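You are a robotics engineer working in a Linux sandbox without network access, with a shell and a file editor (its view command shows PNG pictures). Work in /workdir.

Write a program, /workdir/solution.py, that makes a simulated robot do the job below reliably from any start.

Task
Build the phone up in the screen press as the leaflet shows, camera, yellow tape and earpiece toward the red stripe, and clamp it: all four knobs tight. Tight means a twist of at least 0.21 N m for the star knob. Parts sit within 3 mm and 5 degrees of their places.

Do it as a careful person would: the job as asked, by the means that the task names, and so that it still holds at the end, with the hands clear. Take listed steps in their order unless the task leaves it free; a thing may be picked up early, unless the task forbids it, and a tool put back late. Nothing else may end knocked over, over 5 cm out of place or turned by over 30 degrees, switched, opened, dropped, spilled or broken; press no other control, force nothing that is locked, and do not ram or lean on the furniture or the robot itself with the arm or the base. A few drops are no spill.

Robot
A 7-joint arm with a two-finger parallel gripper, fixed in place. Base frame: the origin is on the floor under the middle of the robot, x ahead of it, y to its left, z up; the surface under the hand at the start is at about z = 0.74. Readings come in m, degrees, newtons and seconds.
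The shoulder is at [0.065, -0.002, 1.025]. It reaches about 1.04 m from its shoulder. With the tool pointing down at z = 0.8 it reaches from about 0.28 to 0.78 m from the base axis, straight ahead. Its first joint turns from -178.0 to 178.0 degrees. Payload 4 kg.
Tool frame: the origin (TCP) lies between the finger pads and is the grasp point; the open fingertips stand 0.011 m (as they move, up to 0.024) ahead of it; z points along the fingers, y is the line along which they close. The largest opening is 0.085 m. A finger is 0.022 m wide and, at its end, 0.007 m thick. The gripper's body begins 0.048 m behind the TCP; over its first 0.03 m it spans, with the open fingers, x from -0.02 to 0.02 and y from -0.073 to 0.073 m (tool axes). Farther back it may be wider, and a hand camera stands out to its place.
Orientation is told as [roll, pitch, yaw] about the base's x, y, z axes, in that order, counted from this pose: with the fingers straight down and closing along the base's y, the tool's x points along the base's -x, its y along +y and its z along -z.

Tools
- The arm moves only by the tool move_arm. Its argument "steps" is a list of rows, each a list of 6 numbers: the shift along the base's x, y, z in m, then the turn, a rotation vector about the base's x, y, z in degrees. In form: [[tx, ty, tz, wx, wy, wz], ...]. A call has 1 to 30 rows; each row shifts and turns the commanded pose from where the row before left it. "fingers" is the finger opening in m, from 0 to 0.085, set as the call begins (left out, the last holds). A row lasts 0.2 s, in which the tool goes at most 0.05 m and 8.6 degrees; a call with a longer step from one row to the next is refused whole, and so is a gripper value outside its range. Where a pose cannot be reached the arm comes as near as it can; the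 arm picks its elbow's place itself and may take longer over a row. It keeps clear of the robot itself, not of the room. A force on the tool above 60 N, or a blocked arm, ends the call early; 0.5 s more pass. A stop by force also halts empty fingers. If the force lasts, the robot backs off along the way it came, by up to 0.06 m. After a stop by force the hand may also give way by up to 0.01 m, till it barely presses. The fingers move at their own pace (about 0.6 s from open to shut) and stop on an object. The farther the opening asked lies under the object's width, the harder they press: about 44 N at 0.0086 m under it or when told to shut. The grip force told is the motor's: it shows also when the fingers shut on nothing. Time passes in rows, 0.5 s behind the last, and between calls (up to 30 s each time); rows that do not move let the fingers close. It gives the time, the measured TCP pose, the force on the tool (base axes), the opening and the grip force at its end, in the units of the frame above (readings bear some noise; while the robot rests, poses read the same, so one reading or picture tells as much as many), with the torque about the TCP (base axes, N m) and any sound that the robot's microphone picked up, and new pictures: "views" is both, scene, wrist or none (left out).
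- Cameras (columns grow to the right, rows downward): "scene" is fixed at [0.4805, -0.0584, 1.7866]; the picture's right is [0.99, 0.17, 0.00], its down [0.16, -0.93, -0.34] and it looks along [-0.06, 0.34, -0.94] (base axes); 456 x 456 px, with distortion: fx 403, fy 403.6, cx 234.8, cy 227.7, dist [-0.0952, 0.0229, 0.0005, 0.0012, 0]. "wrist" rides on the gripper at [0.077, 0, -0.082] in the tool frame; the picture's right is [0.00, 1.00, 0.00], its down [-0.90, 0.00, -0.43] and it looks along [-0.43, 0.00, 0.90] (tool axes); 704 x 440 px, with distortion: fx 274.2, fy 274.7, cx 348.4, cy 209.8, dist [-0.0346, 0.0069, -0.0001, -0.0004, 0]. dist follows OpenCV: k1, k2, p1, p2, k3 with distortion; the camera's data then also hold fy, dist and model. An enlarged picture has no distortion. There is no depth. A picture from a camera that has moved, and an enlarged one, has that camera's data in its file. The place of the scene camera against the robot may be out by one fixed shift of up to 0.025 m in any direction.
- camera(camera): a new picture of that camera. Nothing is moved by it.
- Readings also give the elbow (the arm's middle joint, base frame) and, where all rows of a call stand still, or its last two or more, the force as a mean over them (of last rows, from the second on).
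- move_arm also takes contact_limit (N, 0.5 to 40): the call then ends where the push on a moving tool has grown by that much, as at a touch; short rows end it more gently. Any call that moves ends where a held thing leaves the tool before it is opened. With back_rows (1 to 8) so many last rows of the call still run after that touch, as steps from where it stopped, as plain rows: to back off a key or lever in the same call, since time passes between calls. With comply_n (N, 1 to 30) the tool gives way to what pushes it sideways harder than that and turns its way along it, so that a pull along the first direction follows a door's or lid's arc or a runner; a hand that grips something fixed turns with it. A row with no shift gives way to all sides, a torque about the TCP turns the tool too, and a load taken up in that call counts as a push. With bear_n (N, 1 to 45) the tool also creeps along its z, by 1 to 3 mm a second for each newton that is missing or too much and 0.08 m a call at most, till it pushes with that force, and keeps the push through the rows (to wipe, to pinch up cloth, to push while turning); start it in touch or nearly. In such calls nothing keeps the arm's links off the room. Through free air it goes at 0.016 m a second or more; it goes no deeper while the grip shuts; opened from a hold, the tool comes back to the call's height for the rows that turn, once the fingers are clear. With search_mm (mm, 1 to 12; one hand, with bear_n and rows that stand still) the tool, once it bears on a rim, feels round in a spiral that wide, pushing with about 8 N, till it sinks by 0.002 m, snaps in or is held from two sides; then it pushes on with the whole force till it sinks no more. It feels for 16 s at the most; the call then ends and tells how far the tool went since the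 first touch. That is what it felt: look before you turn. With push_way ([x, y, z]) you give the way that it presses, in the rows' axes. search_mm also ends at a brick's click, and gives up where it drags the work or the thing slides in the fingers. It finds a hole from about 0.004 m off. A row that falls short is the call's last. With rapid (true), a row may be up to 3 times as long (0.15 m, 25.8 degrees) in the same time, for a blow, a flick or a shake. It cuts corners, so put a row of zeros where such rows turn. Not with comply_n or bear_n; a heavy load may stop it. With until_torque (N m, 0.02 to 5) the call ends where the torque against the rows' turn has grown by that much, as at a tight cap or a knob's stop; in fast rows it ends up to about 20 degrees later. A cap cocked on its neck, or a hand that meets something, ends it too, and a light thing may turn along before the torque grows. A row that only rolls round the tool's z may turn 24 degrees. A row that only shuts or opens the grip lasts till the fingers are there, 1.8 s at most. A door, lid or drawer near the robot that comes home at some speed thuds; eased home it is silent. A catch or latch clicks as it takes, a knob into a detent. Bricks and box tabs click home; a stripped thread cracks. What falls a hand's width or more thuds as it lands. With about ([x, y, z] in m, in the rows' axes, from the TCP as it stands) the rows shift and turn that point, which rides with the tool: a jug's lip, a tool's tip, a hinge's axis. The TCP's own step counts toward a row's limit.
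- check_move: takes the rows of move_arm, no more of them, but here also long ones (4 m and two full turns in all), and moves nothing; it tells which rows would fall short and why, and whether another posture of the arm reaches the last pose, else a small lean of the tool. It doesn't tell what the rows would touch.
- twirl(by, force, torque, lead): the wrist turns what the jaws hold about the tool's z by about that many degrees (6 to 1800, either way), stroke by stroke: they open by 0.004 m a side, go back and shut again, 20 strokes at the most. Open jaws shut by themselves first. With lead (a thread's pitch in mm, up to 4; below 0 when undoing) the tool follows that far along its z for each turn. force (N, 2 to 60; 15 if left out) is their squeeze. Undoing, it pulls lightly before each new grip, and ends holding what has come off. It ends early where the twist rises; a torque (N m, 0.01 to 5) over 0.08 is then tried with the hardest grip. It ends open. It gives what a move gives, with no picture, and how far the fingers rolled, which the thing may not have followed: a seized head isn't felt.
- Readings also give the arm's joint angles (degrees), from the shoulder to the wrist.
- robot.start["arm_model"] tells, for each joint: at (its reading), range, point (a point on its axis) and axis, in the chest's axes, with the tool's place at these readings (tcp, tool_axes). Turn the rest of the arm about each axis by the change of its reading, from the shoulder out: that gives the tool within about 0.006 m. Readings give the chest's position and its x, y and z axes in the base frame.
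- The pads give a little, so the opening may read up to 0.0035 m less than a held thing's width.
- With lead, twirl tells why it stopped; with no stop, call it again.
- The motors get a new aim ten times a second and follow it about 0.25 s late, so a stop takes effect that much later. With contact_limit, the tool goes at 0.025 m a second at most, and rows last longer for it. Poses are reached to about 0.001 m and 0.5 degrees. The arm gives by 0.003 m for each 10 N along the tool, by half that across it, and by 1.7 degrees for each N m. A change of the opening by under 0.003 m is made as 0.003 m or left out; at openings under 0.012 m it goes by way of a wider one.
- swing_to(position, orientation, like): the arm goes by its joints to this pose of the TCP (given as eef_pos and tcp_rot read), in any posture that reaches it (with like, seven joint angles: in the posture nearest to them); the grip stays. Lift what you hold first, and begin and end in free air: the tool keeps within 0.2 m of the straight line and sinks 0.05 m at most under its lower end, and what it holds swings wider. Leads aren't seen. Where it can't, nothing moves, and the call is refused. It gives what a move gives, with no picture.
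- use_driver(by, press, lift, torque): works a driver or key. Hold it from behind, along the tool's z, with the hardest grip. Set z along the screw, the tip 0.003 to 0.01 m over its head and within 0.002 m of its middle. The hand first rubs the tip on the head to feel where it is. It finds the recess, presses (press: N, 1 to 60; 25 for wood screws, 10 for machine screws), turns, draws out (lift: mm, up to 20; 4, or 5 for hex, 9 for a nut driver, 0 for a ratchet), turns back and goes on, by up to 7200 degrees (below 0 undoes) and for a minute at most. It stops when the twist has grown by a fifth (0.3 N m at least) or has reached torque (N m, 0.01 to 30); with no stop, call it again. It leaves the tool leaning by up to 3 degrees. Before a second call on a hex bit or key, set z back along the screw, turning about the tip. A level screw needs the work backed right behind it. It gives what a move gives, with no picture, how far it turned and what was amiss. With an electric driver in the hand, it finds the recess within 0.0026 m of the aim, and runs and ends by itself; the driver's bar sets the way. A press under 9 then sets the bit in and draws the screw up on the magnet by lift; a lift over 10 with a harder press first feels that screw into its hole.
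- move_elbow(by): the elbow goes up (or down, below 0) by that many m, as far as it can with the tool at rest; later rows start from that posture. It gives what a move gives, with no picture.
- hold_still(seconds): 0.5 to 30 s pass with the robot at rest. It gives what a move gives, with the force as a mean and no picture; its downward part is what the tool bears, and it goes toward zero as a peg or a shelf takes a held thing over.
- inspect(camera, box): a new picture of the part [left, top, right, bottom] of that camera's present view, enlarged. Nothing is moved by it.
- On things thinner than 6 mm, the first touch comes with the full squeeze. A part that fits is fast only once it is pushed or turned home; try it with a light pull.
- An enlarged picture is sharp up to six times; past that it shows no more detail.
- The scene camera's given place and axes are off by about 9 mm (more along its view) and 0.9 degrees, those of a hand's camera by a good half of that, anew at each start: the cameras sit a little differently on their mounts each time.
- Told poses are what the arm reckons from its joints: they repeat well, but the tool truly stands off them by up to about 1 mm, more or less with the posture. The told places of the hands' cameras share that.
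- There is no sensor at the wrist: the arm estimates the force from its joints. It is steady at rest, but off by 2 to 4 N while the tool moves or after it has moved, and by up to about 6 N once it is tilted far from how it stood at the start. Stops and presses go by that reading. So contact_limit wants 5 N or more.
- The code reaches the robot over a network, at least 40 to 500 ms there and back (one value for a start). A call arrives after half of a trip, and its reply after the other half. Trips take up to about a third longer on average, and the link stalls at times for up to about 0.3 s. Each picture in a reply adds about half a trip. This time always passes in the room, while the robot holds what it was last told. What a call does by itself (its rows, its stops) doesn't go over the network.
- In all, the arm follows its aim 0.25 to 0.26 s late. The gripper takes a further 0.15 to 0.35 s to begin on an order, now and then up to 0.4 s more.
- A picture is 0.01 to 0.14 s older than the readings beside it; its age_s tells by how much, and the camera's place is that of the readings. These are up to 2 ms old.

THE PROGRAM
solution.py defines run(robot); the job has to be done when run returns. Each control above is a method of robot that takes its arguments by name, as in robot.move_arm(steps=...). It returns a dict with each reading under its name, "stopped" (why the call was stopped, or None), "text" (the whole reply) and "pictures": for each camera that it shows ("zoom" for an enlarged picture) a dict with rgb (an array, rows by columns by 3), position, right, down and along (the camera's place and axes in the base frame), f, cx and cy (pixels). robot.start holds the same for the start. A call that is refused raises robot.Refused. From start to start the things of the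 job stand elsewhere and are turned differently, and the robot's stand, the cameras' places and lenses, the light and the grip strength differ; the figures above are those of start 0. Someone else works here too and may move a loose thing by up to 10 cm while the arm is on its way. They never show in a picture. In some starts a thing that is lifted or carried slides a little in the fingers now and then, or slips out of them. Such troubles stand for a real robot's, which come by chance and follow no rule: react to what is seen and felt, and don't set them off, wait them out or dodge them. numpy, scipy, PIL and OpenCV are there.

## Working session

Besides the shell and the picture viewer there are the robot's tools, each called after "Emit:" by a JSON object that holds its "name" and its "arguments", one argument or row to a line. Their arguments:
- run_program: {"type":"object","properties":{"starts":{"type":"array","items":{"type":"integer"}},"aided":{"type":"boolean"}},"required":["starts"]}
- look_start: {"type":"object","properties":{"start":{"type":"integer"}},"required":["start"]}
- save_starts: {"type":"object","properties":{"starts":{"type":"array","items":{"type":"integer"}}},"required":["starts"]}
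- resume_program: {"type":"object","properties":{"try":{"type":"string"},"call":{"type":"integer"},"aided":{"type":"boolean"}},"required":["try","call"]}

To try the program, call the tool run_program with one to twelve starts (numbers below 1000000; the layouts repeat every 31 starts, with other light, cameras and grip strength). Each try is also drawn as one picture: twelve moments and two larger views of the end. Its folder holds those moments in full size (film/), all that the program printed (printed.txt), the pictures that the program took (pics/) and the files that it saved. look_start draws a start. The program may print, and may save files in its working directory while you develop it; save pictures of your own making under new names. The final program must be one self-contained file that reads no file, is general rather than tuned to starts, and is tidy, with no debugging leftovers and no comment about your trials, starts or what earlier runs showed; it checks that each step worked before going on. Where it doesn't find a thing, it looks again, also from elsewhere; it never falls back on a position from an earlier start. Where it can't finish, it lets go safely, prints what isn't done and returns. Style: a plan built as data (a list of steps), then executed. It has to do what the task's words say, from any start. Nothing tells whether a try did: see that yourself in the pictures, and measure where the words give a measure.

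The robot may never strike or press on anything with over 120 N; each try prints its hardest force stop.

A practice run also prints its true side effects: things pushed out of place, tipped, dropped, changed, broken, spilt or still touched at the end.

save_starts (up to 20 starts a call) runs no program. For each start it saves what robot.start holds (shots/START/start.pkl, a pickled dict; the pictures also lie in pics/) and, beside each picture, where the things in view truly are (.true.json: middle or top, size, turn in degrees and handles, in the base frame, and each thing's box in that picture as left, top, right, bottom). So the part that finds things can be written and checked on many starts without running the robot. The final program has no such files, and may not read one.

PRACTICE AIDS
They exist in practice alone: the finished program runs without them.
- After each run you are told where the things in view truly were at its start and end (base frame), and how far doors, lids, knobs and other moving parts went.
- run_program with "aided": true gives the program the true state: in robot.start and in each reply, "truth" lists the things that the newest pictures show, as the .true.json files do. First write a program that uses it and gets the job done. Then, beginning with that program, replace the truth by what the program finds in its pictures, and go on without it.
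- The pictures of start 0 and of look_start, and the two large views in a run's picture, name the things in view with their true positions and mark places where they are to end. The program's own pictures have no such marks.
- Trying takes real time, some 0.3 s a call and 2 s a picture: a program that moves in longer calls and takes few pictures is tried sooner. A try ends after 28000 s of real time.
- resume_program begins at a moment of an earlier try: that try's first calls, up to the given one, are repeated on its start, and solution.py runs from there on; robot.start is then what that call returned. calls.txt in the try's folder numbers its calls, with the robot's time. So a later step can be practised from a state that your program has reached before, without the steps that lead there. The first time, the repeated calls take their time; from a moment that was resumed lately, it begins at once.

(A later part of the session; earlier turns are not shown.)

```bash
cd /workdir; cat src/45_recognise.py src/50_arm.py src/55_grips.py src/58_plan.py
```

```text
# ---------------------------------------------------------------- how a small part lies

SMALL_PAINTS = {STOP: ('blue',), KNOB: ('plain', 'yellow'), SPACER: ('yellow',)}
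SPINS = {STOP: np.arange(0, 360, 12), KNOB: np.arange(0, 60, 10), SPACER: [0]}

# The ways in which a part rests on a level top: which of its directions is up, and how
# many times it must be set down anew before it can be built in.
RESTS = {
    STOP: [((0, 0, 1), 0), ((-0.48, -0.48, 0.735), 0), ((-0.58, 0, 0.815), 0), ((0, -0.58, 0.815), 0),
           ((1, 0, 0), 1), ((0, 1, 0), 1), ((-1, -1, 0), 1), ((0, 0, -1), 2)],
    KNOB: [((0, 0, 1), 0), ((0, 0, -1), 2)] + [(turn(Z, spin) @ X, 1) for spin in (0, 15, 30, 45)],
    SPACER: [((0, 0, 1), 0), ((0, 0, -1), 0), ((1, 0, 0), 1)]}
CENTRES = {STOP: (2.1, 2.1, 5.8), KNOB: (0, 0, 12), SPACER: (0, 0, 5)}


def directions(count):
    """Evenly spread directions."""
    k = np.arange(count) + 0.5
    z, a = 1 - 2 * k / count, k * np.pi * (3 - np.sqrt(5))
    return np.vstack([Z, -Z, np.c_[np.sqrt(1 - z * z) * np.cos(a), np.sqrt(1 - z * z) * np.sin(a), z]])


@lru_cache(maxsize=None)
def attitudes(shape):
    """Evenly spread attitudes of a shape."""
    spins = np.array([turn(Z, spin) for spin in SPINS[shape]])
    return np.vstack([aligning(Z, axis) @ spins for axis in directions(300)])


@lru_cache(maxsize=None)
def set_downs(shape):
    """Directions to have up as a part is let go: each with the set-downs still needed and how far it tumbles."""
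    first = ups = directions(1000)
    corners = shape.points - np.array(CENTRES[shape]) * MM
    for _ in range(300):
        feet = corners[(ups @ corners.T).argmin(1)]
        ups = unit(ups + 0.01 * unit(feet - (feet * ups).sum(1)[:, None] * ups))
    counts = np.array([rest_of(shape, pose(aligning(up, Z)))[1] for up in ups])
    return [(a, counts[first @ a > np.cos(np.radians(14))].max(), angle(a, b))
            for k, (a, b) in enumerate(zip(first, ups)) if k < 2 or k % 2]


def patch(shape, view, near, others):
    """The mask of the part's paint about a place in a picture, or None."""
    shares = paints(view, 1.5)
    mask = sum(shares[..., PAINTS.index(paint)] for paint in SMALL_PAINTS[shape]) > 0.5
    scale = view.scale(near)
    mask &= ~view.cover(view.hand)
    if shape is KNOB:
        mask &= ~view.cover([(solid, T) for solid, T in others if solid.tint != 'red' and T[2, 3] > near[2] - 0.01])
    size = int(2.5 * MM * scale) | 1
    kernel = cv2.getStructuringElement(cv2.MORPH_ELLIPSE, (size, size))
    mask = cv2.morphologyEx(cv2.morphologyEx(np.uint8(mask), cv2.MORPH_CLOSE, kernel), cv2.MORPH_OPEN, kernel)
    _, labels, stats, middles = cv2.connectedComponentsWithStats(mask)
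    areas = stats[:, 4] / (scale * MM) ** 2
    off = np.linalg.norm(middles - view.project(near), axis=1) / scale
    fitting = [k for k in range(1, len(areas)) if areas[k] > 70 and off[k] < 0.022]
    return labels == min(fitting, key=lambda k: off[k]) if fitting else None


def outline_fit(shape, views, masks, near, turns):
    """For each attitude, the pose whose outlines come closest to the masks; the closest first."""
    normals, limits = [], []
    for view, mask in zip(views, masks):
        rays = view.rays(cv2.convexHull(cv2.findNonZero(np.uint8(mask))))
        sight = unit(rays.mean(0))
        side = aligning(Z, sight) @ circle(0, 0, 1 / MM, 0, 20).T
        slopes = ((rays / (rays @ sight)[:, None]) @ side).max(0)
        normals.append(unit(side.T - slopes[:, None] * sight))
        limits.append(normals[-1] @ (view.eye - near))
    normals, limits = np.vstack(normals), np.concatenate(limits)
    corners = np.float32(shape.points[ConvexHull(shape.points).vertices] - shape.middle)
    gaps = limits - np.vstack([(np.float32(normals @ some) @ corners.T).max(2)
                               for some in np.array_split(turns, 1 + len(turns) // 300)])
    places = gaps @ normals @ np.linalg.inv(normals.T @ normals + 0.02 * np.eye(3))
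    misfit = np.abs(gaps - places @ normals.T).mean(1)
    return [pose(turns[k], near + places[k] - turns[k] @ shape.middle) for k in np.argsort(misfit)[:400]]


def unlike(shape, poses, count, degrees):
    """The first few poses that differ from each other."""
    chosen = []
    for T in poses:
        gaps = (angle(T[:3, 2], other[:3, 2]) if shape is SPACER else apart(T, other)[1] for other in chosen)
        if len(chosen) < count and min(gaps, default=180) > degrees:
            chosen.append(T)
    return chosen


def lowest(shape, T):
    points = apply(T, shape.points)
    return points[points[:, 2].argmin()]


def rest_of(shape, T):
    """The pose nearest to T in which the part would rest, and its count of set-downs."""
    ups = [(unit(up), count) for up, count in RESTS[shape]]
    if shape is not STOP:
        ups[2:] = [(unit(np.r_[T[2, :2], 0]), 1)]
    up, count = max(ups, key=lambda rest: rest[0] @ T[2, :3])
    R, middle = aligning(T[:3, :3] @ up, Z) @ T[:3, :3], apply(T, shape.middle)
    return pose(R, middle - R @ shape.middle), count


def canonical(shape, T):
    """A spacer looks the same either way up and at any spin: give it its z up and its y level."""
    if shape is not SPACER:
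        return T
    R = turn(Z, heading(T[:3, 2] * np.sign(T[2, 2]))) @ turn(Y, min(angle(T[:3, 2], Z), angle(T[:3, 2], -Z)))
    return pose(R, apply(T, shape.middle) - R @ shape.middle)


def likeness(shape, T, views, masks):
    """How well a pose explains the masks and the paints in them, from 0 to 1."""
    shares = []
    for view, mask in zip(views, masks):
        cover = view.cover(placed(shape, T))
        shares.append((cover & mask).sum() / (cover | mask).sum())
        if shape is KNOB:
            star, hub = view.cover(placed(shape, T)[:-1]), view.cover(placed(shape, T)[-1:])
            hub &= True if T[:3, 2] @ (view.eye - apply(T, [0, 0, 8.5 * MM])) < 0 else ~star
            brass = mask & (paints(view, 1.5)[..., PAINTS.index('yellow')] > 0.5)
            shares[-1] -= 0.5 * (brass ^ hub).sum() / cover.sum()
    return np.mean(shares)


def recognise(shape, views, near, ground, others):
    """The best fit of a small part to enlarged pictures, and its lead over the other ways to lie."""
    seen = [(view, patch(shape, view, near, others)) for view in views]
    seen = [(view, mask) for view, mask in seen if mask is not None]
    if len(seen) < 2:
        return Fit(np.eye(4), 0.0, 0), 0.0
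    views, masks = zip(*seen)

    def worth(result):
        foot = lowest(shape, result.T)
        afloat = max(abs(foot[2] - ground(foot)) / MM - 2, 0)
        afloat += 1.5 * (ground(foot) > ground(apply(result.T, shape.middle)))
        return (result.score + likeness(shape, result.T, views, masks)) / 2 - min(0.04 * afloat, 0.2)

    resting = []
    for up, _ in RESTS[shape]:
        turns = np.array([turn(Z, yaw) @ aligning(unit(up), Z) for yaw in range(0, 360, 3)])
        if shape is not STOP and abs(up[2]) == 1:
            turns = turns[:20 if shape is KNOB else 1]
        for T in unlike(shape, outline_fit(shape, views, masks, near, turns), 14 if shape is KNOB else 2, 7):
            for level in {ground(near + 8 * MM * way) for way in (X, -X, Y, -Y)}:
                resting.append(slide(shape, shifted(T, Z * (level - lowest(shape, T)[2])), views, 7, others))
    resting.sort(key=lambda result: -result.score - 0.5 * likeness(shape, result.T, views, masks))
    starts = [result.T for result in resting[:4]]
    starts += [fit(shape, T, views, (4, 2), belief(T, (6, 6, 6), (40, 40, 40)), others, 0.1).T
               for T in unlike(shape, outline_fit(shape, views, masks, near, attitudes(shape)), 4, 28)]
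    fine = [fit(shape, T, views, (1.5, 1, 0.7, 0.4), belief(T, (4, 4, 4), (15, 15, 15)), others, 0.4) for T in starts]
    best, *rest = sorted((Fit(result.T, worth(result), result.count) for result in fine), key=lambda f: -f.score)
    rivals = [other.score for other in rest if 30 < angle(other.T[:3, 2], best.T[:3, 2]) < (150 if shape is SPACER else 181)]
    return best, best.score - max(rivals, default=0)


# ---------------------------------------------------------------- the arm

class Chain:
    """The arm's kinematics, from the model that the robot gives."""

    def __init__(self, start):
        model = start['arm_model']
        chest = pose(Rotation.from_matrix(np.transpose(start['chest axes'])).as_matrix(), start['chest position'])
        self.at, self.range = np.array(model['at']), np.array(model['range'])
        self.points = apply(chest, model['point'])
        self.axes = unit(np.array(model['axis']) @ chest[:3, :3].T)
        self.tool = chest @ pose(Rotation.from_matrix(np.transpose(model['tool_axes'])).as_matrix(), model['tcp'])
        self.shoulder = np.r_[self.points[0, :2], self.points[1, 2]]
        joints = [self.points[1], self.points[3], self.points[5], self.tool[:3, 3]]
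        self.upper, self.fore, self.hand = np.linalg.norm(np.diff(joints, axis=0), axis=1)

    def forward(self, joints):
        T = np.eye(4)
        for point, axis, change in zip(self.points, self.axes, joints - self.at):
            R = turn(axis, change)
            T = T @ pose(R, point - R @ point)
        return T @ self.tool

    @staticmethod
    def way(a, b, step):
        """The joint angles between two postures."""
        return np.linspace(a, b, int(np.abs(b - a).max() / step) + 3)[1:-1]

    def posture(self, T, spare=0):
        """Joint angles for a tool pose with the elbow up, or None. `spare` keeps farther from the arm's limits."""
        wrist = T[:3, 3] - self.hand * T[:3, 2] - self.shoulder
        span, out = np.linalg.norm(wrist), np.hypot(*wrist[:2])
        if span > self.upper + self.fore - (3 + 4 * spare) * MM or out < 0.165 + 5 * MM * spare:
            return None
        elbow = np.arccos((span ** 2 - self.upper ** 2 - self.fore ** 2) / (2 * self.upper * self.fore))
        lift = np.arctan2(out, wrist[2]) - np.arctan2(self.fore * np.sin(elbow), self.upper + self.fore * np.cos(elbow))
        base, lift, elbow = heading(wrist), np.degrees(lift), np.degrees(elbow)
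        R = (turn(Z, base) @ turn(Y, lift + elbow)).T @ T[:3, :3] @ turn(Z, 180)
        bend = angle(R[:, 2], Z)
        joints = np.array([base, lift, 0, elbow, -heading(R[:, 2]), bend, -heading([-R[2, 0], R[2, 1]])])
        margin = np.array([3, 3, 3, 3, 38, 2, 5]) + 2.5 * spare
        inside = (joints > self.range[:, 0] + margin) & (joints < self.range[:, 1] - margin)
        return joints if inside.all() and bend > 12 + 2 * spare else None


def tool_pose(reading):
    return pose(Rotation.from_euler('xyz', reading['tcp_rot'], degrees=True).as_matrix() @ DOWN, reading['eef_pos'])


def rows_between(A, B, step=0.04, spin=8.0):
    d = difference(B, A)
    row = np.r_[d[:3], np.degrees(d[3:])]
    n = int(max(1, np.ceil(np.linalg.norm(row[:3]) / step), np.ceil(np.linalg.norm(row[3:]) / spin)))
    return [(row / n).tolist()] * n


REST = [0.0] * 6


class Arm:
    """Moves and pictures. `T` is the tool's measured pose and `aim` the commanded one."""

    def __init__(self, robot):
        self.robot, self.chain = robot, Chain(robot.start)
        self.offset, self.mount, self.pairs = np.zeros(6), np.eye(4), []
        self.note(robot.start)
        self.aim = self.T
        self.lens = View(robot.start['pictures']['wrist'])
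        self.camera = inv(self.T) @ self.lens.told

    def note(self, reading, still=False):
        self.reading, self.still = reading, still
        self.T = nudged(tool_pose(reading), self.offset)
        self.joints = np.array(reading['joint angles'])
        self.opening = reading['opening']
        self.force = np.array(reading['wrist_force'])
        if 'left the tool' in str(reading.get('stopped')):
            self.aim = self.T
            raise Slip('the part slipped out of the fingers')
        return reading

    def rows(self, rows, **options):
        """Run rows; tells whether they ran to their end."""
        for first in range(0, len(rows), 30):
            some = rows[first:first + 30]
            self.note(self.robot.move_arm(steps=some, **options))
            for row in some:
                self.aim = nudged(self.aim, np.r_[row[:3], np.radians(row[3:])])
            shift, spin = apart(self.aim, self.T)
            if self.reading['stopped'] or 'bear_n' in options or shift > 8 * MM or spin > 3:
                self.aim = self.T
                return False
        return True

    def line(self, T, step=0.04, **options):
        return self.rows(rows_between(self.aim, T, step) + [REST], **options)

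    def shift(self, by, step=0.04, **options):
        return self.line(shifted(self.aim, by), step, **options)

    def fingers(self, opening):
        self.rows([REST] * 2, fingers=float(np.clip(opening, 0, 0.085)))
        for _ in range(4):
            before = self.opening
            self.rows([REST])
            if abs(self.opening - before) < 0.15 * MM:
                break

    def swing(self, T, joints):
        """Go to a pose by the joints, or else by rows along the same way; tells whether it got there."""
        asked = nudged(T, -self.offset)
        orientation = Rotation.from_matrix(asked[:3, :3] @ DOWN).as_euler('xyz', degrees=True)
        try:
            self.note(self.robot.swing_to(position=asked[:3, 3].tolist(), orientation=orientation.tolist(),
                                          like=joints.tolist()))
        except self.robot.Refused:
            way = [self.aim] + [self.chain.forward(q) for q in self.chain.way(self.joints, joints, 6)] + [T]
            return self.rows(sum(map(rows_between, way, way[1:]), []) + [REST])
        arrived = not self.reading['stopped'] and apart(T, self.T)[0] < 8 * MM
        self.aim = T if arrived else self.T
        return arrived

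    def misses(self, T):
        """How far, as seen from above, the fingertips stand off their place at a tool pose."""
        tips = np.array([[-0.02, 0, 0.02], [0.02, 0, 0.02]])
        return max(map(gap, apply(T, tips), apply(self.T, tips)))

    def settle(self, T, within):
        """Come close to a pose. The joints stick, so each try comes in anew by the same short run."""
        sideways = unit(np.cross(Z, T[:3, 3] - self.chain.shoulder))
        aim = T
        for count in range(10):
            away = nudged(aim, np.r_[3 * MM * (sideways + Z), -T[:3, 2] * np.radians(1.2)])
            if not self.rows(rows_between(self.aim, away) + [REST] + rows_between(away, aim) + [REST] * 4):
                return
            self.still, off = True, difference(T, self.T)
            if self.misses(T) < within * (1 + count / 10) and abs(off[2]) < 0.7 * MM:
                return
            aim = nudged(aim, 0.7 * off * [1, 1, 1, 0, 0, 1])

    def view(self, picture):
        """A picture from the hand. Its camera's place also tells where the tool stands."""
        view = View(picture, self.mount)
        self.pairs.append((tool_pose(self.reading), view.told))
        self.T = view.told @ inv(self.camera)
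        view.hand = [(solid, self.T) for solid in hand_solids(self.opening)]
        return view

    def reconcile(self):
        """Find the fixed offset between the tool's readings and the places told for its camera."""
        def errors(d):
            gaps = [difference(nudged(T, d[:6]) @ nudged(self.camera, d[6:]), told) for T, told in self.pairs]
            return np.r_[np.ravel(np.array(gaps) * [1, 1, 1, 0.17, 0.17, 0.17]) / (0.15 * MM),
                         d[:3] / (np.array([1, 1, 0.1]) * MM), d[3:6] / np.radians(0.1)]

        d = least_squares(errors, np.zeros(12), x_scale=MM).x
        self.aim, self.T = (nudged(T, d[:6] - self.offset) for T in (self.aim, self.T))
        self.offset, self.camera = d[:6], nudged(self.camera, d[6:])

    def rest(self):
        """Wait till the arm has crept to its aim."""
        if not self.still:
            self.note(self.robot.hold_still(seconds=0.6), True)

    def picture(self):
        self.rest()
        return self.view(self.robot.camera(camera='wrist')['pictures']['wrist'])

    def zoom(self, points, border=0.006):
        """An enlarged picture from the hand that shows the points."""
        self.rest()
        self.lens.T = self.T @ self.camera @ self.mount
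        pixels = self.lens.project(points)
        extra = border * self.lens.scale(np.mean(points, 0))
        low, high = pixels.min(0) - extra, pixels.max(0) + extra
        size = self.lens.size
        half = size / 2 * np.clip(((high - low) / size).max(), 1 / 6, 0.99)
        middle = np.clip((low + high) / 2, half, size - half)
        box = np.round(np.r_[middle - half, middle + half]).astype(int).tolist()
        return self.view(self.robot.inspect(camera='wrist', box=box)['pictures']['zoom'])

    def looking(self, target, distance, R):
        """The tool pose, turned as R, that has the target at this distance in the picture's middle."""
        camera = self.camera @ self.mount
        return pose(R, target - R @ (distance * camera[:3, 2] + camera[:3, 3]))


# ---------------------------------------------------------------- how the parts can be held

@dataclass
class Grips:
    """Poses of the tool in a part's frame, the part's width at each and how weak a hold that is."""
    poses: np.ndarray
    widths: np.ndarray
    weakness: np.ndarray

    def __add__(self, other):
        return Grips(*(np.concatenate(pair) for pair in zip(vars(self).values(), vars(other).values())))

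    def __getitem__(self, some):
        return Grips(self.poses[some], self.widths[some], self.weakness[some])

    def leans(self, up):
        """How far the tool leans with this direction of the part up."""
        return np.degrees(np.arccos(np.clip(-self.poses[:, :3, 2] @ up, -1, 1)))

    def lowest(self, up, play):
        """The level of the fingertips' lowest corner along this direction, shut or opened by `play`."""
        x, y, z, origin = np.abs(self.poses[:, :3, 0] @ up), np.abs(self.poses[:, :3, 1] @ up), \
            self.poses[:, :3, 2] @ up, self.poses[:, :3, 3] @ up
        return np.minimum(*(origin + z * fingertip(opening) - x * 11 * MM - y * (opening / 2 + 7.5 * MM)
                            for opening in (self.widths, self.widths + play)))


def grips_at(axis, way, points, width, weakness):
    """The grips that close along `axis`, point along `way` and have the fingertips at the points (mm)."""
    poses = [pose(R, point * MM - way * fingertip(width * MM))
             for R in (np.column_stack([np.cross(y, way), y, way]) for y in (axis, -axis)) for point in points]
    return Grips(np.array(poses).reshape(-1, 4, 4), np.full(len(poses), width * MM), np.tile(weakness, 2))


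def slanted_grips(axis, width, corner, across, along, weakness=0.0):
    """Grips from all sides on a patch (mm) that both pads can press."""
    spots = np.array(corner) + [a * np.array(across) + b * np.array(along)
                                for a, b in product(np.linspace(0, 1, 7), np.linspace(0, 1, 13))]
    axis, middle, grips = unit(axis), spots.mean(0), []
    depth, aside = np.array(list(product(np.arange(-1, 10), (0, -3, 3, -6, 6)))).T[:, :, None]
    for way in (turn(axis, spin) @ (-Z if abs(axis[2]) < 0.5 else X) for spin in range(0, 360, 5)):
        side = np.cross(axis, way)
        share = (((spots - middle) @ way < depth - 1) & (np.abs((spots - middle) @ side - aside) < 10.5)).mean(1)
        cost = weakness + 6 * (1 - share) ** 2 + np.abs(aside[:, 0]) / 8 + np.abs(depth[:, 0] - 7) / 10
        grips.append(grips_at(axis, way, (middle + depth * way + aside * side)[share > 0.3], width, cost[share > 0.3]))
    return sum(grips[1:], grips[0])


def edge_grips(axis, width, length, top, deepest=-6.5, middle=0.0, weakness=0.0):
    """Grips from above on two edges (mm) of a flat part. The deeper, the farther it can slide and still be held."""
    spots = [(aside, tips) for aside in (0, 6, -6, 14, -14, 26, -26, 40, -40) for tips in np.arange(top - 1.5, deepest - 0.1, -0.5)
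             if abs(aside) < length / 2 - 6]
    points = np.array([(middle + aside) * np.abs(np.cross(axis, Z)) + tips * Z for aside, tips in spots])
    cost = np.array([weakness + abs(aside) / 10 + abs(top - tips - 11.5) / 2 for aside, tips in spots])
    some = [grips_at(axis, turn(axis, lean) @ -Z, points, width, cost + abs(lean) / 5) for lean in (0, -15, 15)]
    return sum(some[1:], some[0])


@lru_cache(maxsize=None)
def grips_of(shape):
    if shape is STOP:
        return (slanted_grips(Y, 21, (-6, 4.5, 0), (9, 0, 0), (0, 0, 12))
                + slanted_grips(X, 21, (4.5, -6, 0), (0, 9, 0), (0, 0, 12))
                + slanted_grips((1, -1, 0), 29.7, (4.5, 4.5, 0), (0, 0, 0), (0, 0, 12), 0.5)
                + slanted_grips(Z, 23, (-1.8, -1.8, 2), (3.6, 0, 0), (0, 3.6, 0), 3))
    if shape is SPACER:
        return sum((slanted_grips(turn(Z, spin) @ X, 19, (0, 0, 0), (0, 0, 0), (0, 0, 10))
                    for spin in range(0, 180, 15)), slanted_grips(Z, 10, (-6, -6, 5), (12, 0, 0), (0, 12, 0), 1))
    if shape is KNOB:
        some = [slanted_grips(turn(Z, spin) @ X, 28.5, (0, 0, 9), (0, 0, 0), (0, 0, 10.5)) for spin in range(0, 180, 30)]
        return sum(some[1:], some[0])
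    if shape is BOARD:
        return (edge_grips(X, 36.8, 50, 1.2) + edge_grips(Y, 50, 36.8, 1.2, weakness=0.5)
                + edge_grips(Y, 44, 23, 3.9, 1.7, -5))
    if shape is BATTERY:
        return edge_grips(X, 56.4, 50, 4.5) + edge_grips(Y, 50, 56.4, 4.5, weakness=0.5)
    half_x, half_y, top = shape.points.max(0) / MM
    return edge_grips(X, 2 * half_x, 2 * half_y, top) if shape is BAR else edge_grips(Y, 2 * half_y, 2 * half_x, top)


# ---------------------------------------------------------------- the job

@dataclass(eq=False)
class Fitting:
    """A step of the leaflet: parts of one shape, and their seats on the press.

    `entry`: how high (mm) over its seat a part first meets anything.
    `margin`: how far (mm) beside its seat it still finds its way in.
    `thread`: how much (mm) of that way it is screwed.
    `push`: the force (N) that takes it down.
    `yaws`: the turns about z that leave it the same.
    `lean`: how far the hand may lean while it sets the part in.
    `guide`: the thing whose edges show where the seat is.
    """
    name: str
    shape: Shape
    seats: list
    entry: float
    margin: float = 1.4
    thread: float = 0.0
    push: float = 6.0
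    yaws: tuple = (0,)
    lean: float = 16.0
    guide: Shape = PRESS


@dataclass(eq=False)
class Clamping:
    """The knobs are turned by `turn` degrees at a time, crosswise, till each holds against `torque` (N m)."""
    name: str
    knobs: Fitting
    turn: float
    torque: float


def seat(x, y, z, yaw=0):
    return flat(x * MM, y * MM, z * MM, yaw)


ANY_YAW, LEAD = tuple(range(0, 360, 30)), 1.25
KNOBS = Fitting('star knobs', KNOB, [seat(x, y, 40.1) for x, y in STUDS], 7.4, thread=6.4, push=4, yaws=ANY_YAW, lean=1)
PLAN = [
    Fitting('corner stops', STOP, [seat(x, y, 0, 90 * k) for k, (x, y) in enumerate(HOLES)], 9.5, push=10, lean=23),
    Fitting('housing', HOUSING, [seat(0, 0, 0)], 13.5),
    Fitting('logic board', BOARD, [seat(39.6, 0, 2.2)], 5.8, margin=0.8, guide=HOUSING),
    Fitting('battery', BATTERY, [seat(-12.95, 0, 2.2)], 5.8, margin=0.8, guide=HOUSING),
    Fitting('screen', SCREEN, [seat(0, 0, 8)], 5.5),
    Fitting('pressure pad', PAD, [seat(0, 0, 11.3)], 2.2, yaws=(0, 180)),
    Fitting('clamp bars', BAR, [seat(x, 0, 20.1) for x in (-32, 32)], 27.4, yaws=(0, 180)),
    Fitting('spacers', SPACER, [seat(x, y, 30.1) for x, y in STUDS], 17.4, yaws=ANY_YAW, lean=23),
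    KNOBS,
    Clamping('clamp', KNOBS, turn=140, torque=0.4)]
```

```bash
cd /workdir; cat src/60_bench.py src/65_move.py src/70_find.py
```

```text
# ---------------------------------------------------------------- what is known of the bench

TABLE_LEVEL, REACH = 0.74, 0.98
FLAT_PARTS = {HOUSING: 1, BOARD: 1, BATTERY: 1, SCREEN: 1, PAD: 1, BAR: 2}
PHONE_PARTS, SMALL_PARTS = (HOUSING, BOARD, BATTERY, SCREEN, PAD), (STOP, KNOB, SPACER)
ROUGH = {STOP: cylinder(0, 0, 15, -12, 12), KNOB: cylinder(0, 0, 17, -12, 14), SPACER: cylinder(0, 0, 12, -12, 6)}


@dataclass(eq=False)
class Thing:
    """A part. Until it is `measured`, a small part's pose tells no more than its place."""
    shape: Shape
    T: np.ndarray
    measured: bool = False
    doubt: float = 0.0

    @property
    def rough(self):
        return self.shape in ROUGH and not self.measured

    @property
    def middle(self):
        return self.T[:3, 3] if self.rough else apply(self.T, self.shape.middle)

    @property
    def solids(self):
        return [ROUGH[self.shape]] if self.rough else self.shape.solids


class Bench:
    """The table, the fixtures on it, the loose parts and those that are built in."""

    def __init__(self, shoulder):
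        self.shoulder, self.level, self.outline = shoulder, TABLE_LEVEL, None
        self.fixtures, self.loose, self.built = {}, [], []
        self.duds, self.spots, self.failed_grips = [], [], []

    @property
    def press(self):
        return self.fixtures[PRESS]

    def vacant(self, step):
        """The seats of a step that have no part yet."""
        return [T for T in (self.press @ place for place in step.seats)
                if not any(thing.shape is step.shape and gap(thing.T[:3, 3], T[:3, 3]) < 0.02 for thing in self.built)]

    def inland(self, points):
        """How far points lie inside the table's edge."""
        return -(points[..., :2] @ self.outline[:, :2].T + self.outline[:, 2]).max(-1)

    def bodies(self, but=None):
        fixed = [(solid, T) for shape, T in self.fixtures.items() for solid in shape.solids]
        return fixed + [(solid, thing.T) for thing in self.built + self.loose
                        if thing is not but and not thing.rough for solid in thing.solids]

    def firm(self, but=None):
        """The obstacles that must not be touched."""
        result = [Box(pose(p=(0, 0, self.level - 1)), np.array([3, 3, 1.0]))]
        for shape, T in self.fixtures.items():
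            if shape is LEAFLET:
                result += boxes([block(-216, 216, 0, 345, -40, 3)], T @ LEAFLET_LEAN)
                result += boxes([block(-216, 216, 160, 260, 0, 150), block(-216, 216, 10, 260, 0, 6)], T)
            else:
                result += boxes(shape.solids, T)
        for thing in self.built + [thing for thing in self.loose if thing.shape in FLAT_PARTS]:
            if thing is not but:
                result += boxes(thing.solids, thing.T)
        return result

    def movable(self, but=None):
        return [box for thing in self.loose if thing is not but and thing.shape in SMALL_PARTS
                for box in boxes(thing.solids, thing.T)]

    def ground(self, point):
        """The height of what a thing at this place lies on."""
        heights = [self.level]
        for shape, T in self.fixtures.items():
            for box in boxes(shape.solids, T) if shape is not LEAFLET else ():
                if box.half[:2].min() > 8 * MM and (np.abs(apply(inv(box.T), point))[:2] < box.half[:2]).all():
                    heights.append(box.T[2, 3] + box.half[2])
        return max(heights)

    def chart(self, views, middle, half, cell=2 * MM):
        """A chart of a place, and which of its cells are free table top."""
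        screens = placed(LEAFLET, self.fixtures[LEAFLET]) if LEAFLET in self.fixtures else []
        chart = Chart(views, np.r_[middle[:2], self.level + 14 * MM], half, cell, screens)
        near = np.linalg.norm((chart.points - self.shoulder)[..., :2], axis=-1) < REACH
        if self.outline is None:
            _, labels, stats, _ = cv2.connectedComponentsWithStats(np.uint8(chart.shares['table'] > 0.6))
            if len(stats) < 2 or stats[1:, 4].max() * cell ** 2 < 0.05:
                raise Trouble('the table is not in sight')
            table = labels == 1 + stats[1:, 4].argmax()
            edge = table & (cv2.erode(np.uint8(table), None, borderValue=0) == 0)
            self.outline = ConvexHull(chart.points[edge][:, :2]).equations
        return chart, near & chart.seen & (self.inland(chart.points) > -12 * MM)

    def find_fixtures(self, views):
        chart, free = self.chart(views, self.shoulder, REACH + 0.1, 2.5 * MM)
        for shape in (LEAFLET, PRESS, TRAY, RACK):
            T, score = chart.find(shape.pattern, free)
            if score > 0.6 and not (shape is PRESS and PRESS in self.fixtures):
                T[2, 3] = self.level + (PRESS_HEIGHT * MM if shape is PRESS else 0)
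                if shape is not PRESS:
                    T = fit(shape, T, views, (10, 5, 2), belief(T, (8, 8, 0.1), (0.01, 0.01, 3)), self.bodies()).T
                self.fixtures[shape] = T
                taken = (T @ flat(0, 0.5), 215, 500) if shape is LEAFLET else (T, 95, 66)
                free &= ~chart.inside(*taken)

    def find_flat(self, shape, chart, free):
        """The likeliest place of a flat part in a chart, or None."""
        for thing in self.built + self.loose:
            if thing.shape in FLAT_PARTS:
                free = free & ~chart.inside(thing.T, *(thing.shape.points.max(0)[:2] / MM))
        T, score = chart.find(shape.pattern, free & (self.inland(chart.points) > 0.02))
        T[2, 3] = self.level + REST_HEIGHT * MM
        return Thing(shape, T) if score > 0.6 else None

    def missing(self, shape):
        """How many parts of a shape are not accounted for."""
        return FLAT_PARTS.get(shape, 4) - sum(thing.shape is shape for thing in self.built + self.loose)

    def find_small(self, chart, free):
        """Add the small parts in a chart that are not yet listed."""
        bare = ~chart.inside(self.press, 99, 70) & ~chart.inside(self.press, 118, 15)
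        for thing in self.built + self.loose:
            if thing.shape in FLAT_PARTS:
                bare &= ~chart.inside(thing.T, *(thing.shape.points.max(0)[:2] / MM + 4))
        for shape, paint, core, areas in ((STOP, 'blue', 6, (110, 1400)), (KNOB, 'plain', 10, (190, 1900)),
                                          (SPACER, 'yellow', 3, (130, 1100))):
            size = int(core * MM / chart.cell) | 1
            mask = cv2.morphologyEx(np.uint8((chart.shares[paint] > 0.5) & free & bare), cv2.MORPH_OPEN,
                                    cv2.getStructuringElement(cv2.MORPH_ELLIPSE, (size, size)))
            count, labels = cv2.connectedComponents(mask)
            found = []
            for blob in (labels == k for k in range(1, count)):
                middle, area = chart.points[blob].mean(0), blob.sum() * (chart.cell / MM) ** 2
                away = np.linalg.norm(chart.points - middle, axis=-1) / MM
                ring = (away > 21) & (away < 27) & bare
                alone = (chart.shares['ground'] + chart.shares['blue'])[ring].mean() if ring.any() else 0
                quality = (chart.shares[paint][blob].mean() * alone * min(self.inland(middle) / 0.03 + 0.7, 1)
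                           * 0.75 ** sum(kind is shape and gap(place, middle) < 0.02 for kind, place in self.duds))
                listed = any(gap(thing.middle, middle) < 17 * MM for thing in self.loose
                             if thing.shape is shape or (thing.shape, shape) == (KNOB, SPACER))
                if areas[0] < area < areas[1] and away[blob].max() < 35 and quality > 0.35 and not listed:
                    found.append(Thing(shape, flat(*middle[:2], self.ground(middle) + 12 * MM), doubt=1 - quality))
            self.loose += sorted(found, key=lambda thing: thing.doubt)[:max(self.missing(shape), 0)]

    def refresh(self, views, middle, half=0.14):
        """Bring the list of the small parts about a place up to date."""
        chart, free = self.chart(views, middle, half)
        for thing in [thing for thing in self.loose if thing.shape in SMALL_PARTS]:
            spot = chart.inside(flat(*thing.middle), 9, 9)
            paint = sum(chart.shares[paint] for paint in SMALL_PAINTS[thing.shape])
            if spot.sum() > 50 and chart.seen[spot].all() and paint[spot].mean() < 0.25:
                self.loose.remove(thing)
        self.find_small(chart, free)

    def find_parts(self, views):
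        """List anew all parts that are not built in, and the bare spots to set one down on."""
        chart, free = self.chart(views, self.shoulder, REACH)
        self.loose = []
        for shape in FLAT_PARTS:
            home = self.fixtures.get(RACK if shape is BAR else TRAY)
            areas = [free] if home is None else [free & chart.inside(home, 150, 150), free]
            for _ in range(self.missing(shape)):
                thing = next(filter(None, (self.find_flat(shape, chart, area) for area in areas)), None)
                self.loose += [thing] if thing else []
        self.find_small(chart, free)
        room = np.maximum(*(cv2.distanceTransform(cv2.medianBlur(np.uint8(free & (chart.shares[paint] > 0.5)), 5),
                                                  cv2.DIST_L2, 5) for paint in ('table', 'wood')))
        self.spots = [(point, space) for point, space in zip(chart.points[::10, ::10].reshape(-1, 3),
                                                             room[::10, ::10].ravel() * chart.cell) if space > 0.03]

    def bare_spots(self, thing):
        """A few places to set a part down on, with room for the hand on all sides, the best first."""
        def cost(spot):
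            point, space = spot
            space = min([space] + [gap(point, other.middle) - other.shape.radius
                                   for other in self.loose if other is not thing])
            leaflet = apply(inv(self.fixtures[LEAFLET]), point)[:2] if LEAFLET in self.fixtures else np.ones(2)
            beside = np.linalg.norm(np.maximum(np.abs(leaflet - [0, 0.13]) - [0.21, 0.13], 0))
            return (abs(gap(point, self.shoulder) - 0.53) * 2 + max(0.08 - space, 0) * 10 + max(0.2 - beside, 0) * 2
                    + max(0.12 - self.inland(point), 0) * 3 + 0.3 * gap(point, self.press[:3, 3])
                    + 0.2 * gap(point, thing.middle))

        chosen = []
        for point, _ in sorted(self.spots, key=cost):
            if len(chosen) < 4 and all(gap(point, other) > 0.05 for other in chosen):
                chosen.append(np.r_[point[:2], self.ground(point)])
        return chosen


# ---------------------------------------------------------------- getting about and looking

OPEN = 0.085


class Scout:
    """Takes the hand about the bench without touching anything, and measures with its camera."""

    def __init__(self, robot):
        self.arm = Arm(robot)
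        self.bench = Bench(self.arm.chain.shoulder)
        self.held = None

    def outward(self, point):
        return unit((point - self.bench.shoulder) * [1, 1, 0])

    def hull(self):
        """Points on the hand and on what it holds, in the tool's frame."""
        points = [hand_skin(self.arm.opening)]
        if self.held:
            points.append(apply(self.held.T, part_skin(self.held.shape)))
        return np.vstack(points)

    def aloft(self, azimuth, out=0.52):
        """A pose high over the bench, with the wrist in the middle of its range."""
        return pose(turn(Z, azimuth - 90) @ DOWN,
                    self.bench.shoulder * [1, 1, 0] + turn(Z, azimuth) @ [out, 0, self.bench.level + 0.3])

    def travel(self, goal):
        """Swing to a pose, by the lowest route that is clear and passes over any part that is not listed."""
        arm, chain = self.arm, self.arm.chain
        points, obstacles = self.hull(), self.bench.firm() + self.bench.movable()

        def room(T):
            at = apply(T, points)
            return np.array([clearance(at, obstacles), at[:, 2].min() - self.bench.level])

        ends = [(T, room(T) - 3 * MM) for T in (arm.T, goal)]

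        def clear(a, b, widening):
            for T in map(chain.forward, chain.way(a, b, 2.5)):
                needs = [near + widening * apart(T, end)[0] for end, near in ends]
                if (room(T) < np.min(needs + [[14 * MM, 45 * MM]], 0)).any():
                    return False
            return True

        def raised(T, by):
            options = (shifted(T, by * (Z - back * self.outward(T[:3, 3]))) for back in (0, 0.5, 1, 2))
            return next((T for T in options if chain.posture(T) is not None), T)

        routes = [[]]
        for by in (0.03, 0.06, 0.1, 0.15):
            routes += [[raised(goal, by)], [raised(arm.T, by)], [raised(arm.T, by), raised(goal, by)]]
        hubs = [self.aloft(heading(self.outward(T[:3, 3])), 0.45) for T in (arm.T, goal)]
        routes += [hubs, [raised(arm.T, 0.08)] + hubs + [raised(goal, 0.08)]]
        for widening, route in product((np.array([0.3, 0.5]), np.array([0.03, 0.2])), routes):
            postures = [chain.posture(T) for T in route + [goal]]
            if all(q is not None for q in postures) and all(
                    clear(a, b, widening) for a, b in zip([arm.joints] + postures, postures)):
                for T, joints in zip(route + [goal], postures):
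                    if not arm.swing(T, joints):
                        raise Trouble('the arm was stopped on its way')
                return
        raise Trouble('no clear way for the arm')

    def viewpoint(self, target, distances, earlier=(), leans=(0, 20, 35), outline=None):
        """A free tool pose that sees the target, from another side than the earlier views did."""
        arm, out = self.arm, self.outward(target)
        options = []
        for distance, lean, yaw in product(distances, leans, range(-180, 180, 20)):
            T = arm.looking(target, distance, turn(np.cross(out, Z), lean) @ turn(Z, heading(out) + yaw) @ DOWN)
            joints = arm.chain.posture(T, 2)
            if joints is not None:
                eye = (T @ arm.camera)[:3, 3]
                spread = min([angle(eye - target, view.eye - target) for view in earlier] + [48])
                cost = (np.abs(joints - arm.joints).max() / 25 + abs(lean) / 4 + (distance - distances[0]) * 100
                        + max(angle(eye - target, Z) - 35, 0) / 2 - spread / 2)
                options.append((cost, len(options), T, eye))
        points, obstacles = self.hull(), self.bench.firm() + self.bench.movable()
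        tall = placed(LEAFLET, self.bench.fixtures[LEAFLET]) if LEAFLET in self.bench.fixtures else []
        for _, _, T, eye in sorted(options):
            hidden = any(solid.hides(apply(inv(at), eye), apply(inv(at), [target])).any() for solid, at in tall)
            if not hidden and clearance(apply(T, points), obstacles) > 15 * MM:
                return T
        raise Trouble('no place to look from')

    def sweep(self, out=0.52):
        """Pictures from above, to both sides for as far as the table goes."""
        first, views = 18 * round(heading(self.outward(self.arm.T[:3, 3])) / 18), []
        for step in (18, -18):
            for azimuth in np.arange(first + min(step, 0), np.sign(step) * 91, step):
                self.travel(self.aloft(azimuth, out))
                views.append(self.arm.picture())
                ahead = apply(flat(*self.bench.shoulder[:2], self.bench.level, azimuth - 8 + step / 2),
                              [(r, y, 0) for r in np.arange(0.4, 0.8, 0.02) for y in (-0.02, 0, 0.02)])
                seen = views[-1].sample(paints(views[-1])[..., 0], views[-1].project(ahead)[None])
                if seen.mean() < 0.03 and abs(azimuth - first) > 20:
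                    break
        return views

    def calibrate(self):
        """Find the camera's true place on the hand, and the press's, from pictures of the press."""
        arm, bench = self.arm, self.bench
        views, found = [], []
        for leans in ((0, 10, 20),) * 4 + ((25, 30, 15),) * 2 + ((-20, -10, 15),):
            self.travel(self.viewpoint(bench.press[:3, 3], (0.26, 0.3), views, leans))
            views.append(arm.zoom(apply(bench.press, PRESS.points), 0.02))
            starts = (shifted(bench.press, depth * MM * views[-1].T[:3, 2]) for depth in (-14, -7, 0, 7, 14))
            result = max((locate(PRESS, T, views[-1:], 24, belief(T, (15, 15, 8), (1, 1, 3))) for T in starts),
                         key=lambda result: result.score)
            if result.score > 0.75:
                found.append(match(PRESS, result.T, views[-1], 0.6 * MM))
        if len(found) < 4:
            raise Trouble('the press is not seen well enough')

        def errors(d):
            for view in views:
                view.T = view.told @ nudged(arm.mount, d[:6])
            press = nudged(bench.press, d[6:])
            level = press[2, :2] / np.radians(0.01)
            return np.r_[np.concatenate([m.errors(press) * m.weights for m in found]) / (0.3 * MM), level,
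                         d[:3] / (5 * MM), d[3:6] / np.radians(0.6)]

        d = least_squares(errors, np.zeros(12), loss='soft_l1', x_scale=MM).x
        arm.mount, bench.fixtures[PRESS] = nudged(arm.mount, d[:6]), levelled(nudged(bench.press, d[6:]))
        bench.level = bench.press[2, 3] - PRESS_HEIGHT * MM

    def survey(self):
        """Find the fixtures and the parts."""
        arm, bench, views = self.arm, self.bench, []
        for out in (0.52, 0.62, 0.42):
            views += self.sweep(out)
            bench.outline = None
            bench.find_fixtures(views)
            if PRESS in bench.fixtures:
                break
        else:
            raise Trouble('the press is not in sight')
        self.calibrate()
        arm.reconcile()
        for view in views:
            view.T = view.told @ arm.mount
        bench.fixtures = {PRESS: bench.press}
        bench.find_fixtures(views)
        bench.find_parts(views)


class Finder(Scout):
    """Finds a part and measures how it lies."""

    def close_up(self, thing, border=0.006):
        if thing.shape in SMALL_PARTS:
            return self.arm.zoom(thing.middle + rect(-22, 22, -22, 22, 0), 0)
        return self.arm.zoom(apply(thing.T, thing.shape.points), border)

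    def find(self, shape):
        """A loose part of this shape, measured."""
        bench, sweeps = self.bench, [0.52, 0.64, 0.42]
        while True:
            things = [thing for thing in bench.loose if thing.shape is shape]
            if things:
                thing = min(things, key=lambda thing: thing.doubt + gap(thing.middle, self.arm.T[:3, 3]) / 4)
                if self.examine_small(thing) if shape in SMALL_PARTS else self.examine_flat(thing):
                    return thing
            elif sweeps:
                bench.find_parts(self.sweep(sweeps.pop(0)))
            else:
                raise Trouble('the part is nowhere in sight')

    def examine_small(self, thing):
        """Measure a small part and its close neighbours; tells whether it is there."""
        bench, views = self.bench, {thing: []}
        for count in range(1, 5):
            self.travel(self.viewpoint(thing.middle, (0.17, 0.21), views[thing]))
            if count == 1:
                bench.refresh([self.arm.picture()], thing.middle)
                if thing not in bench.loose:
                    return False
                views.update({other: [] for other in bench.loose if other.rough and gap(other.middle, thing.middle) < 0.05})
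            for each in views:
                views[each].append(self.close_up(each))
            if count > 1 and self.identify(thing, views[thing], 0.06 if count < 4 else 0):
                for other in list(views)[1:]:
                    self.identify(other, views[other], 0.03)
                return True
        bench.loose.remove(thing)
        bench.duds.append((thing.shape, thing.middle))
        return False

    def identify(self, thing, views, lead):
        """Set a small part's pose from its pictures, if they leave no doubt of it."""
        bench, shape = self.bench, thing.shape
        result, ahead = recognise(shape, views, thing.middle, bench.ground, bench.bodies(thing))
        if result.score < 0.6 or ahead < lead:
            return False
        T, rest = result.T, rest_of(shape, result.T)[0]
        if apart(T, rest)[1] < 5:
            foot = lowest(shape, rest)
            rest = shifted(rest, Z * np.clip(bench.ground(foot) - foot[2], -1.5 * MM, 1.5 * MM))
            T = fit(shape, rest, views, (1, 0.5), belief(rest, (2, 2, 0.03), (0.05, 0.05, 5)), bench.bodies(thing), 0.5).T
        thing.T, thing.measured = canonical(shape, T), True
        return True

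    def examine_flat(self, thing):
        """Measure a flat part; tells whether it is there."""
        bench, shape, views = self.bench, thing.shape, []
        self.travel(self.viewpoint(thing.middle, (0.22, 0.26)))
        bench.loose.remove(thing)
        found = bench.find_flat(shape, *bench.chart([self.arm.picture()], thing.middle, 0.19))
        if not found:
            return False
        thing.T = found.T
        bench.loose.append(thing)
        for count in range(1, 5):
            if count > 1:
                self.travel(self.viewpoint(thing.middle, (0.19, 0.23), views))
            views.append(self.close_up(thing, 0.015))
            if count > 1:
                starts = [flat(*thing.T[:2, 3], bench.level + height * MM, heading(thing.T[:3, 0]) + yaw)
                          for height in (REST_HEIGHT, WOOD_HEIGHT, 0) for yaw in (0, 180)]
                result = max((locate(shape, T, views, 8, belief(T, (6, 6, 3), (3, 3, 6)), bench.bodies(thing), (-3, 0, 3))
                              for T in starts), key=lambda result: result.score)
                if result.score > 0.55:
                    thing.T, thing.measured = self.laid(shape, result.T, views, bench.bodies(thing)), True
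                    return True
        bench.loose.remove(thing)
        return False

    def laid(self, shape, T, views, others):
        """A flat part's pose, made level and set on its support where it is close to that."""
        level = min((self.bench.level + height * MM for height in (REST_HEIGHT, WOOD_HEIGHT, 0)),
                    key=lambda z: abs(z - T[2, 3]))
        if angle(T[:3, 2], Z) > 2 or abs(level - T[2, 3]) > 1.5 * MM:
            return T
        T = flat(*T[:2, 3], level, heading(T[:3, 0]))
        return fit(shape, T, views, (1, 0.5), belief(T, (2, 2, 0.03), (0.02, 0.02, 3)), others, 0.5).T
```

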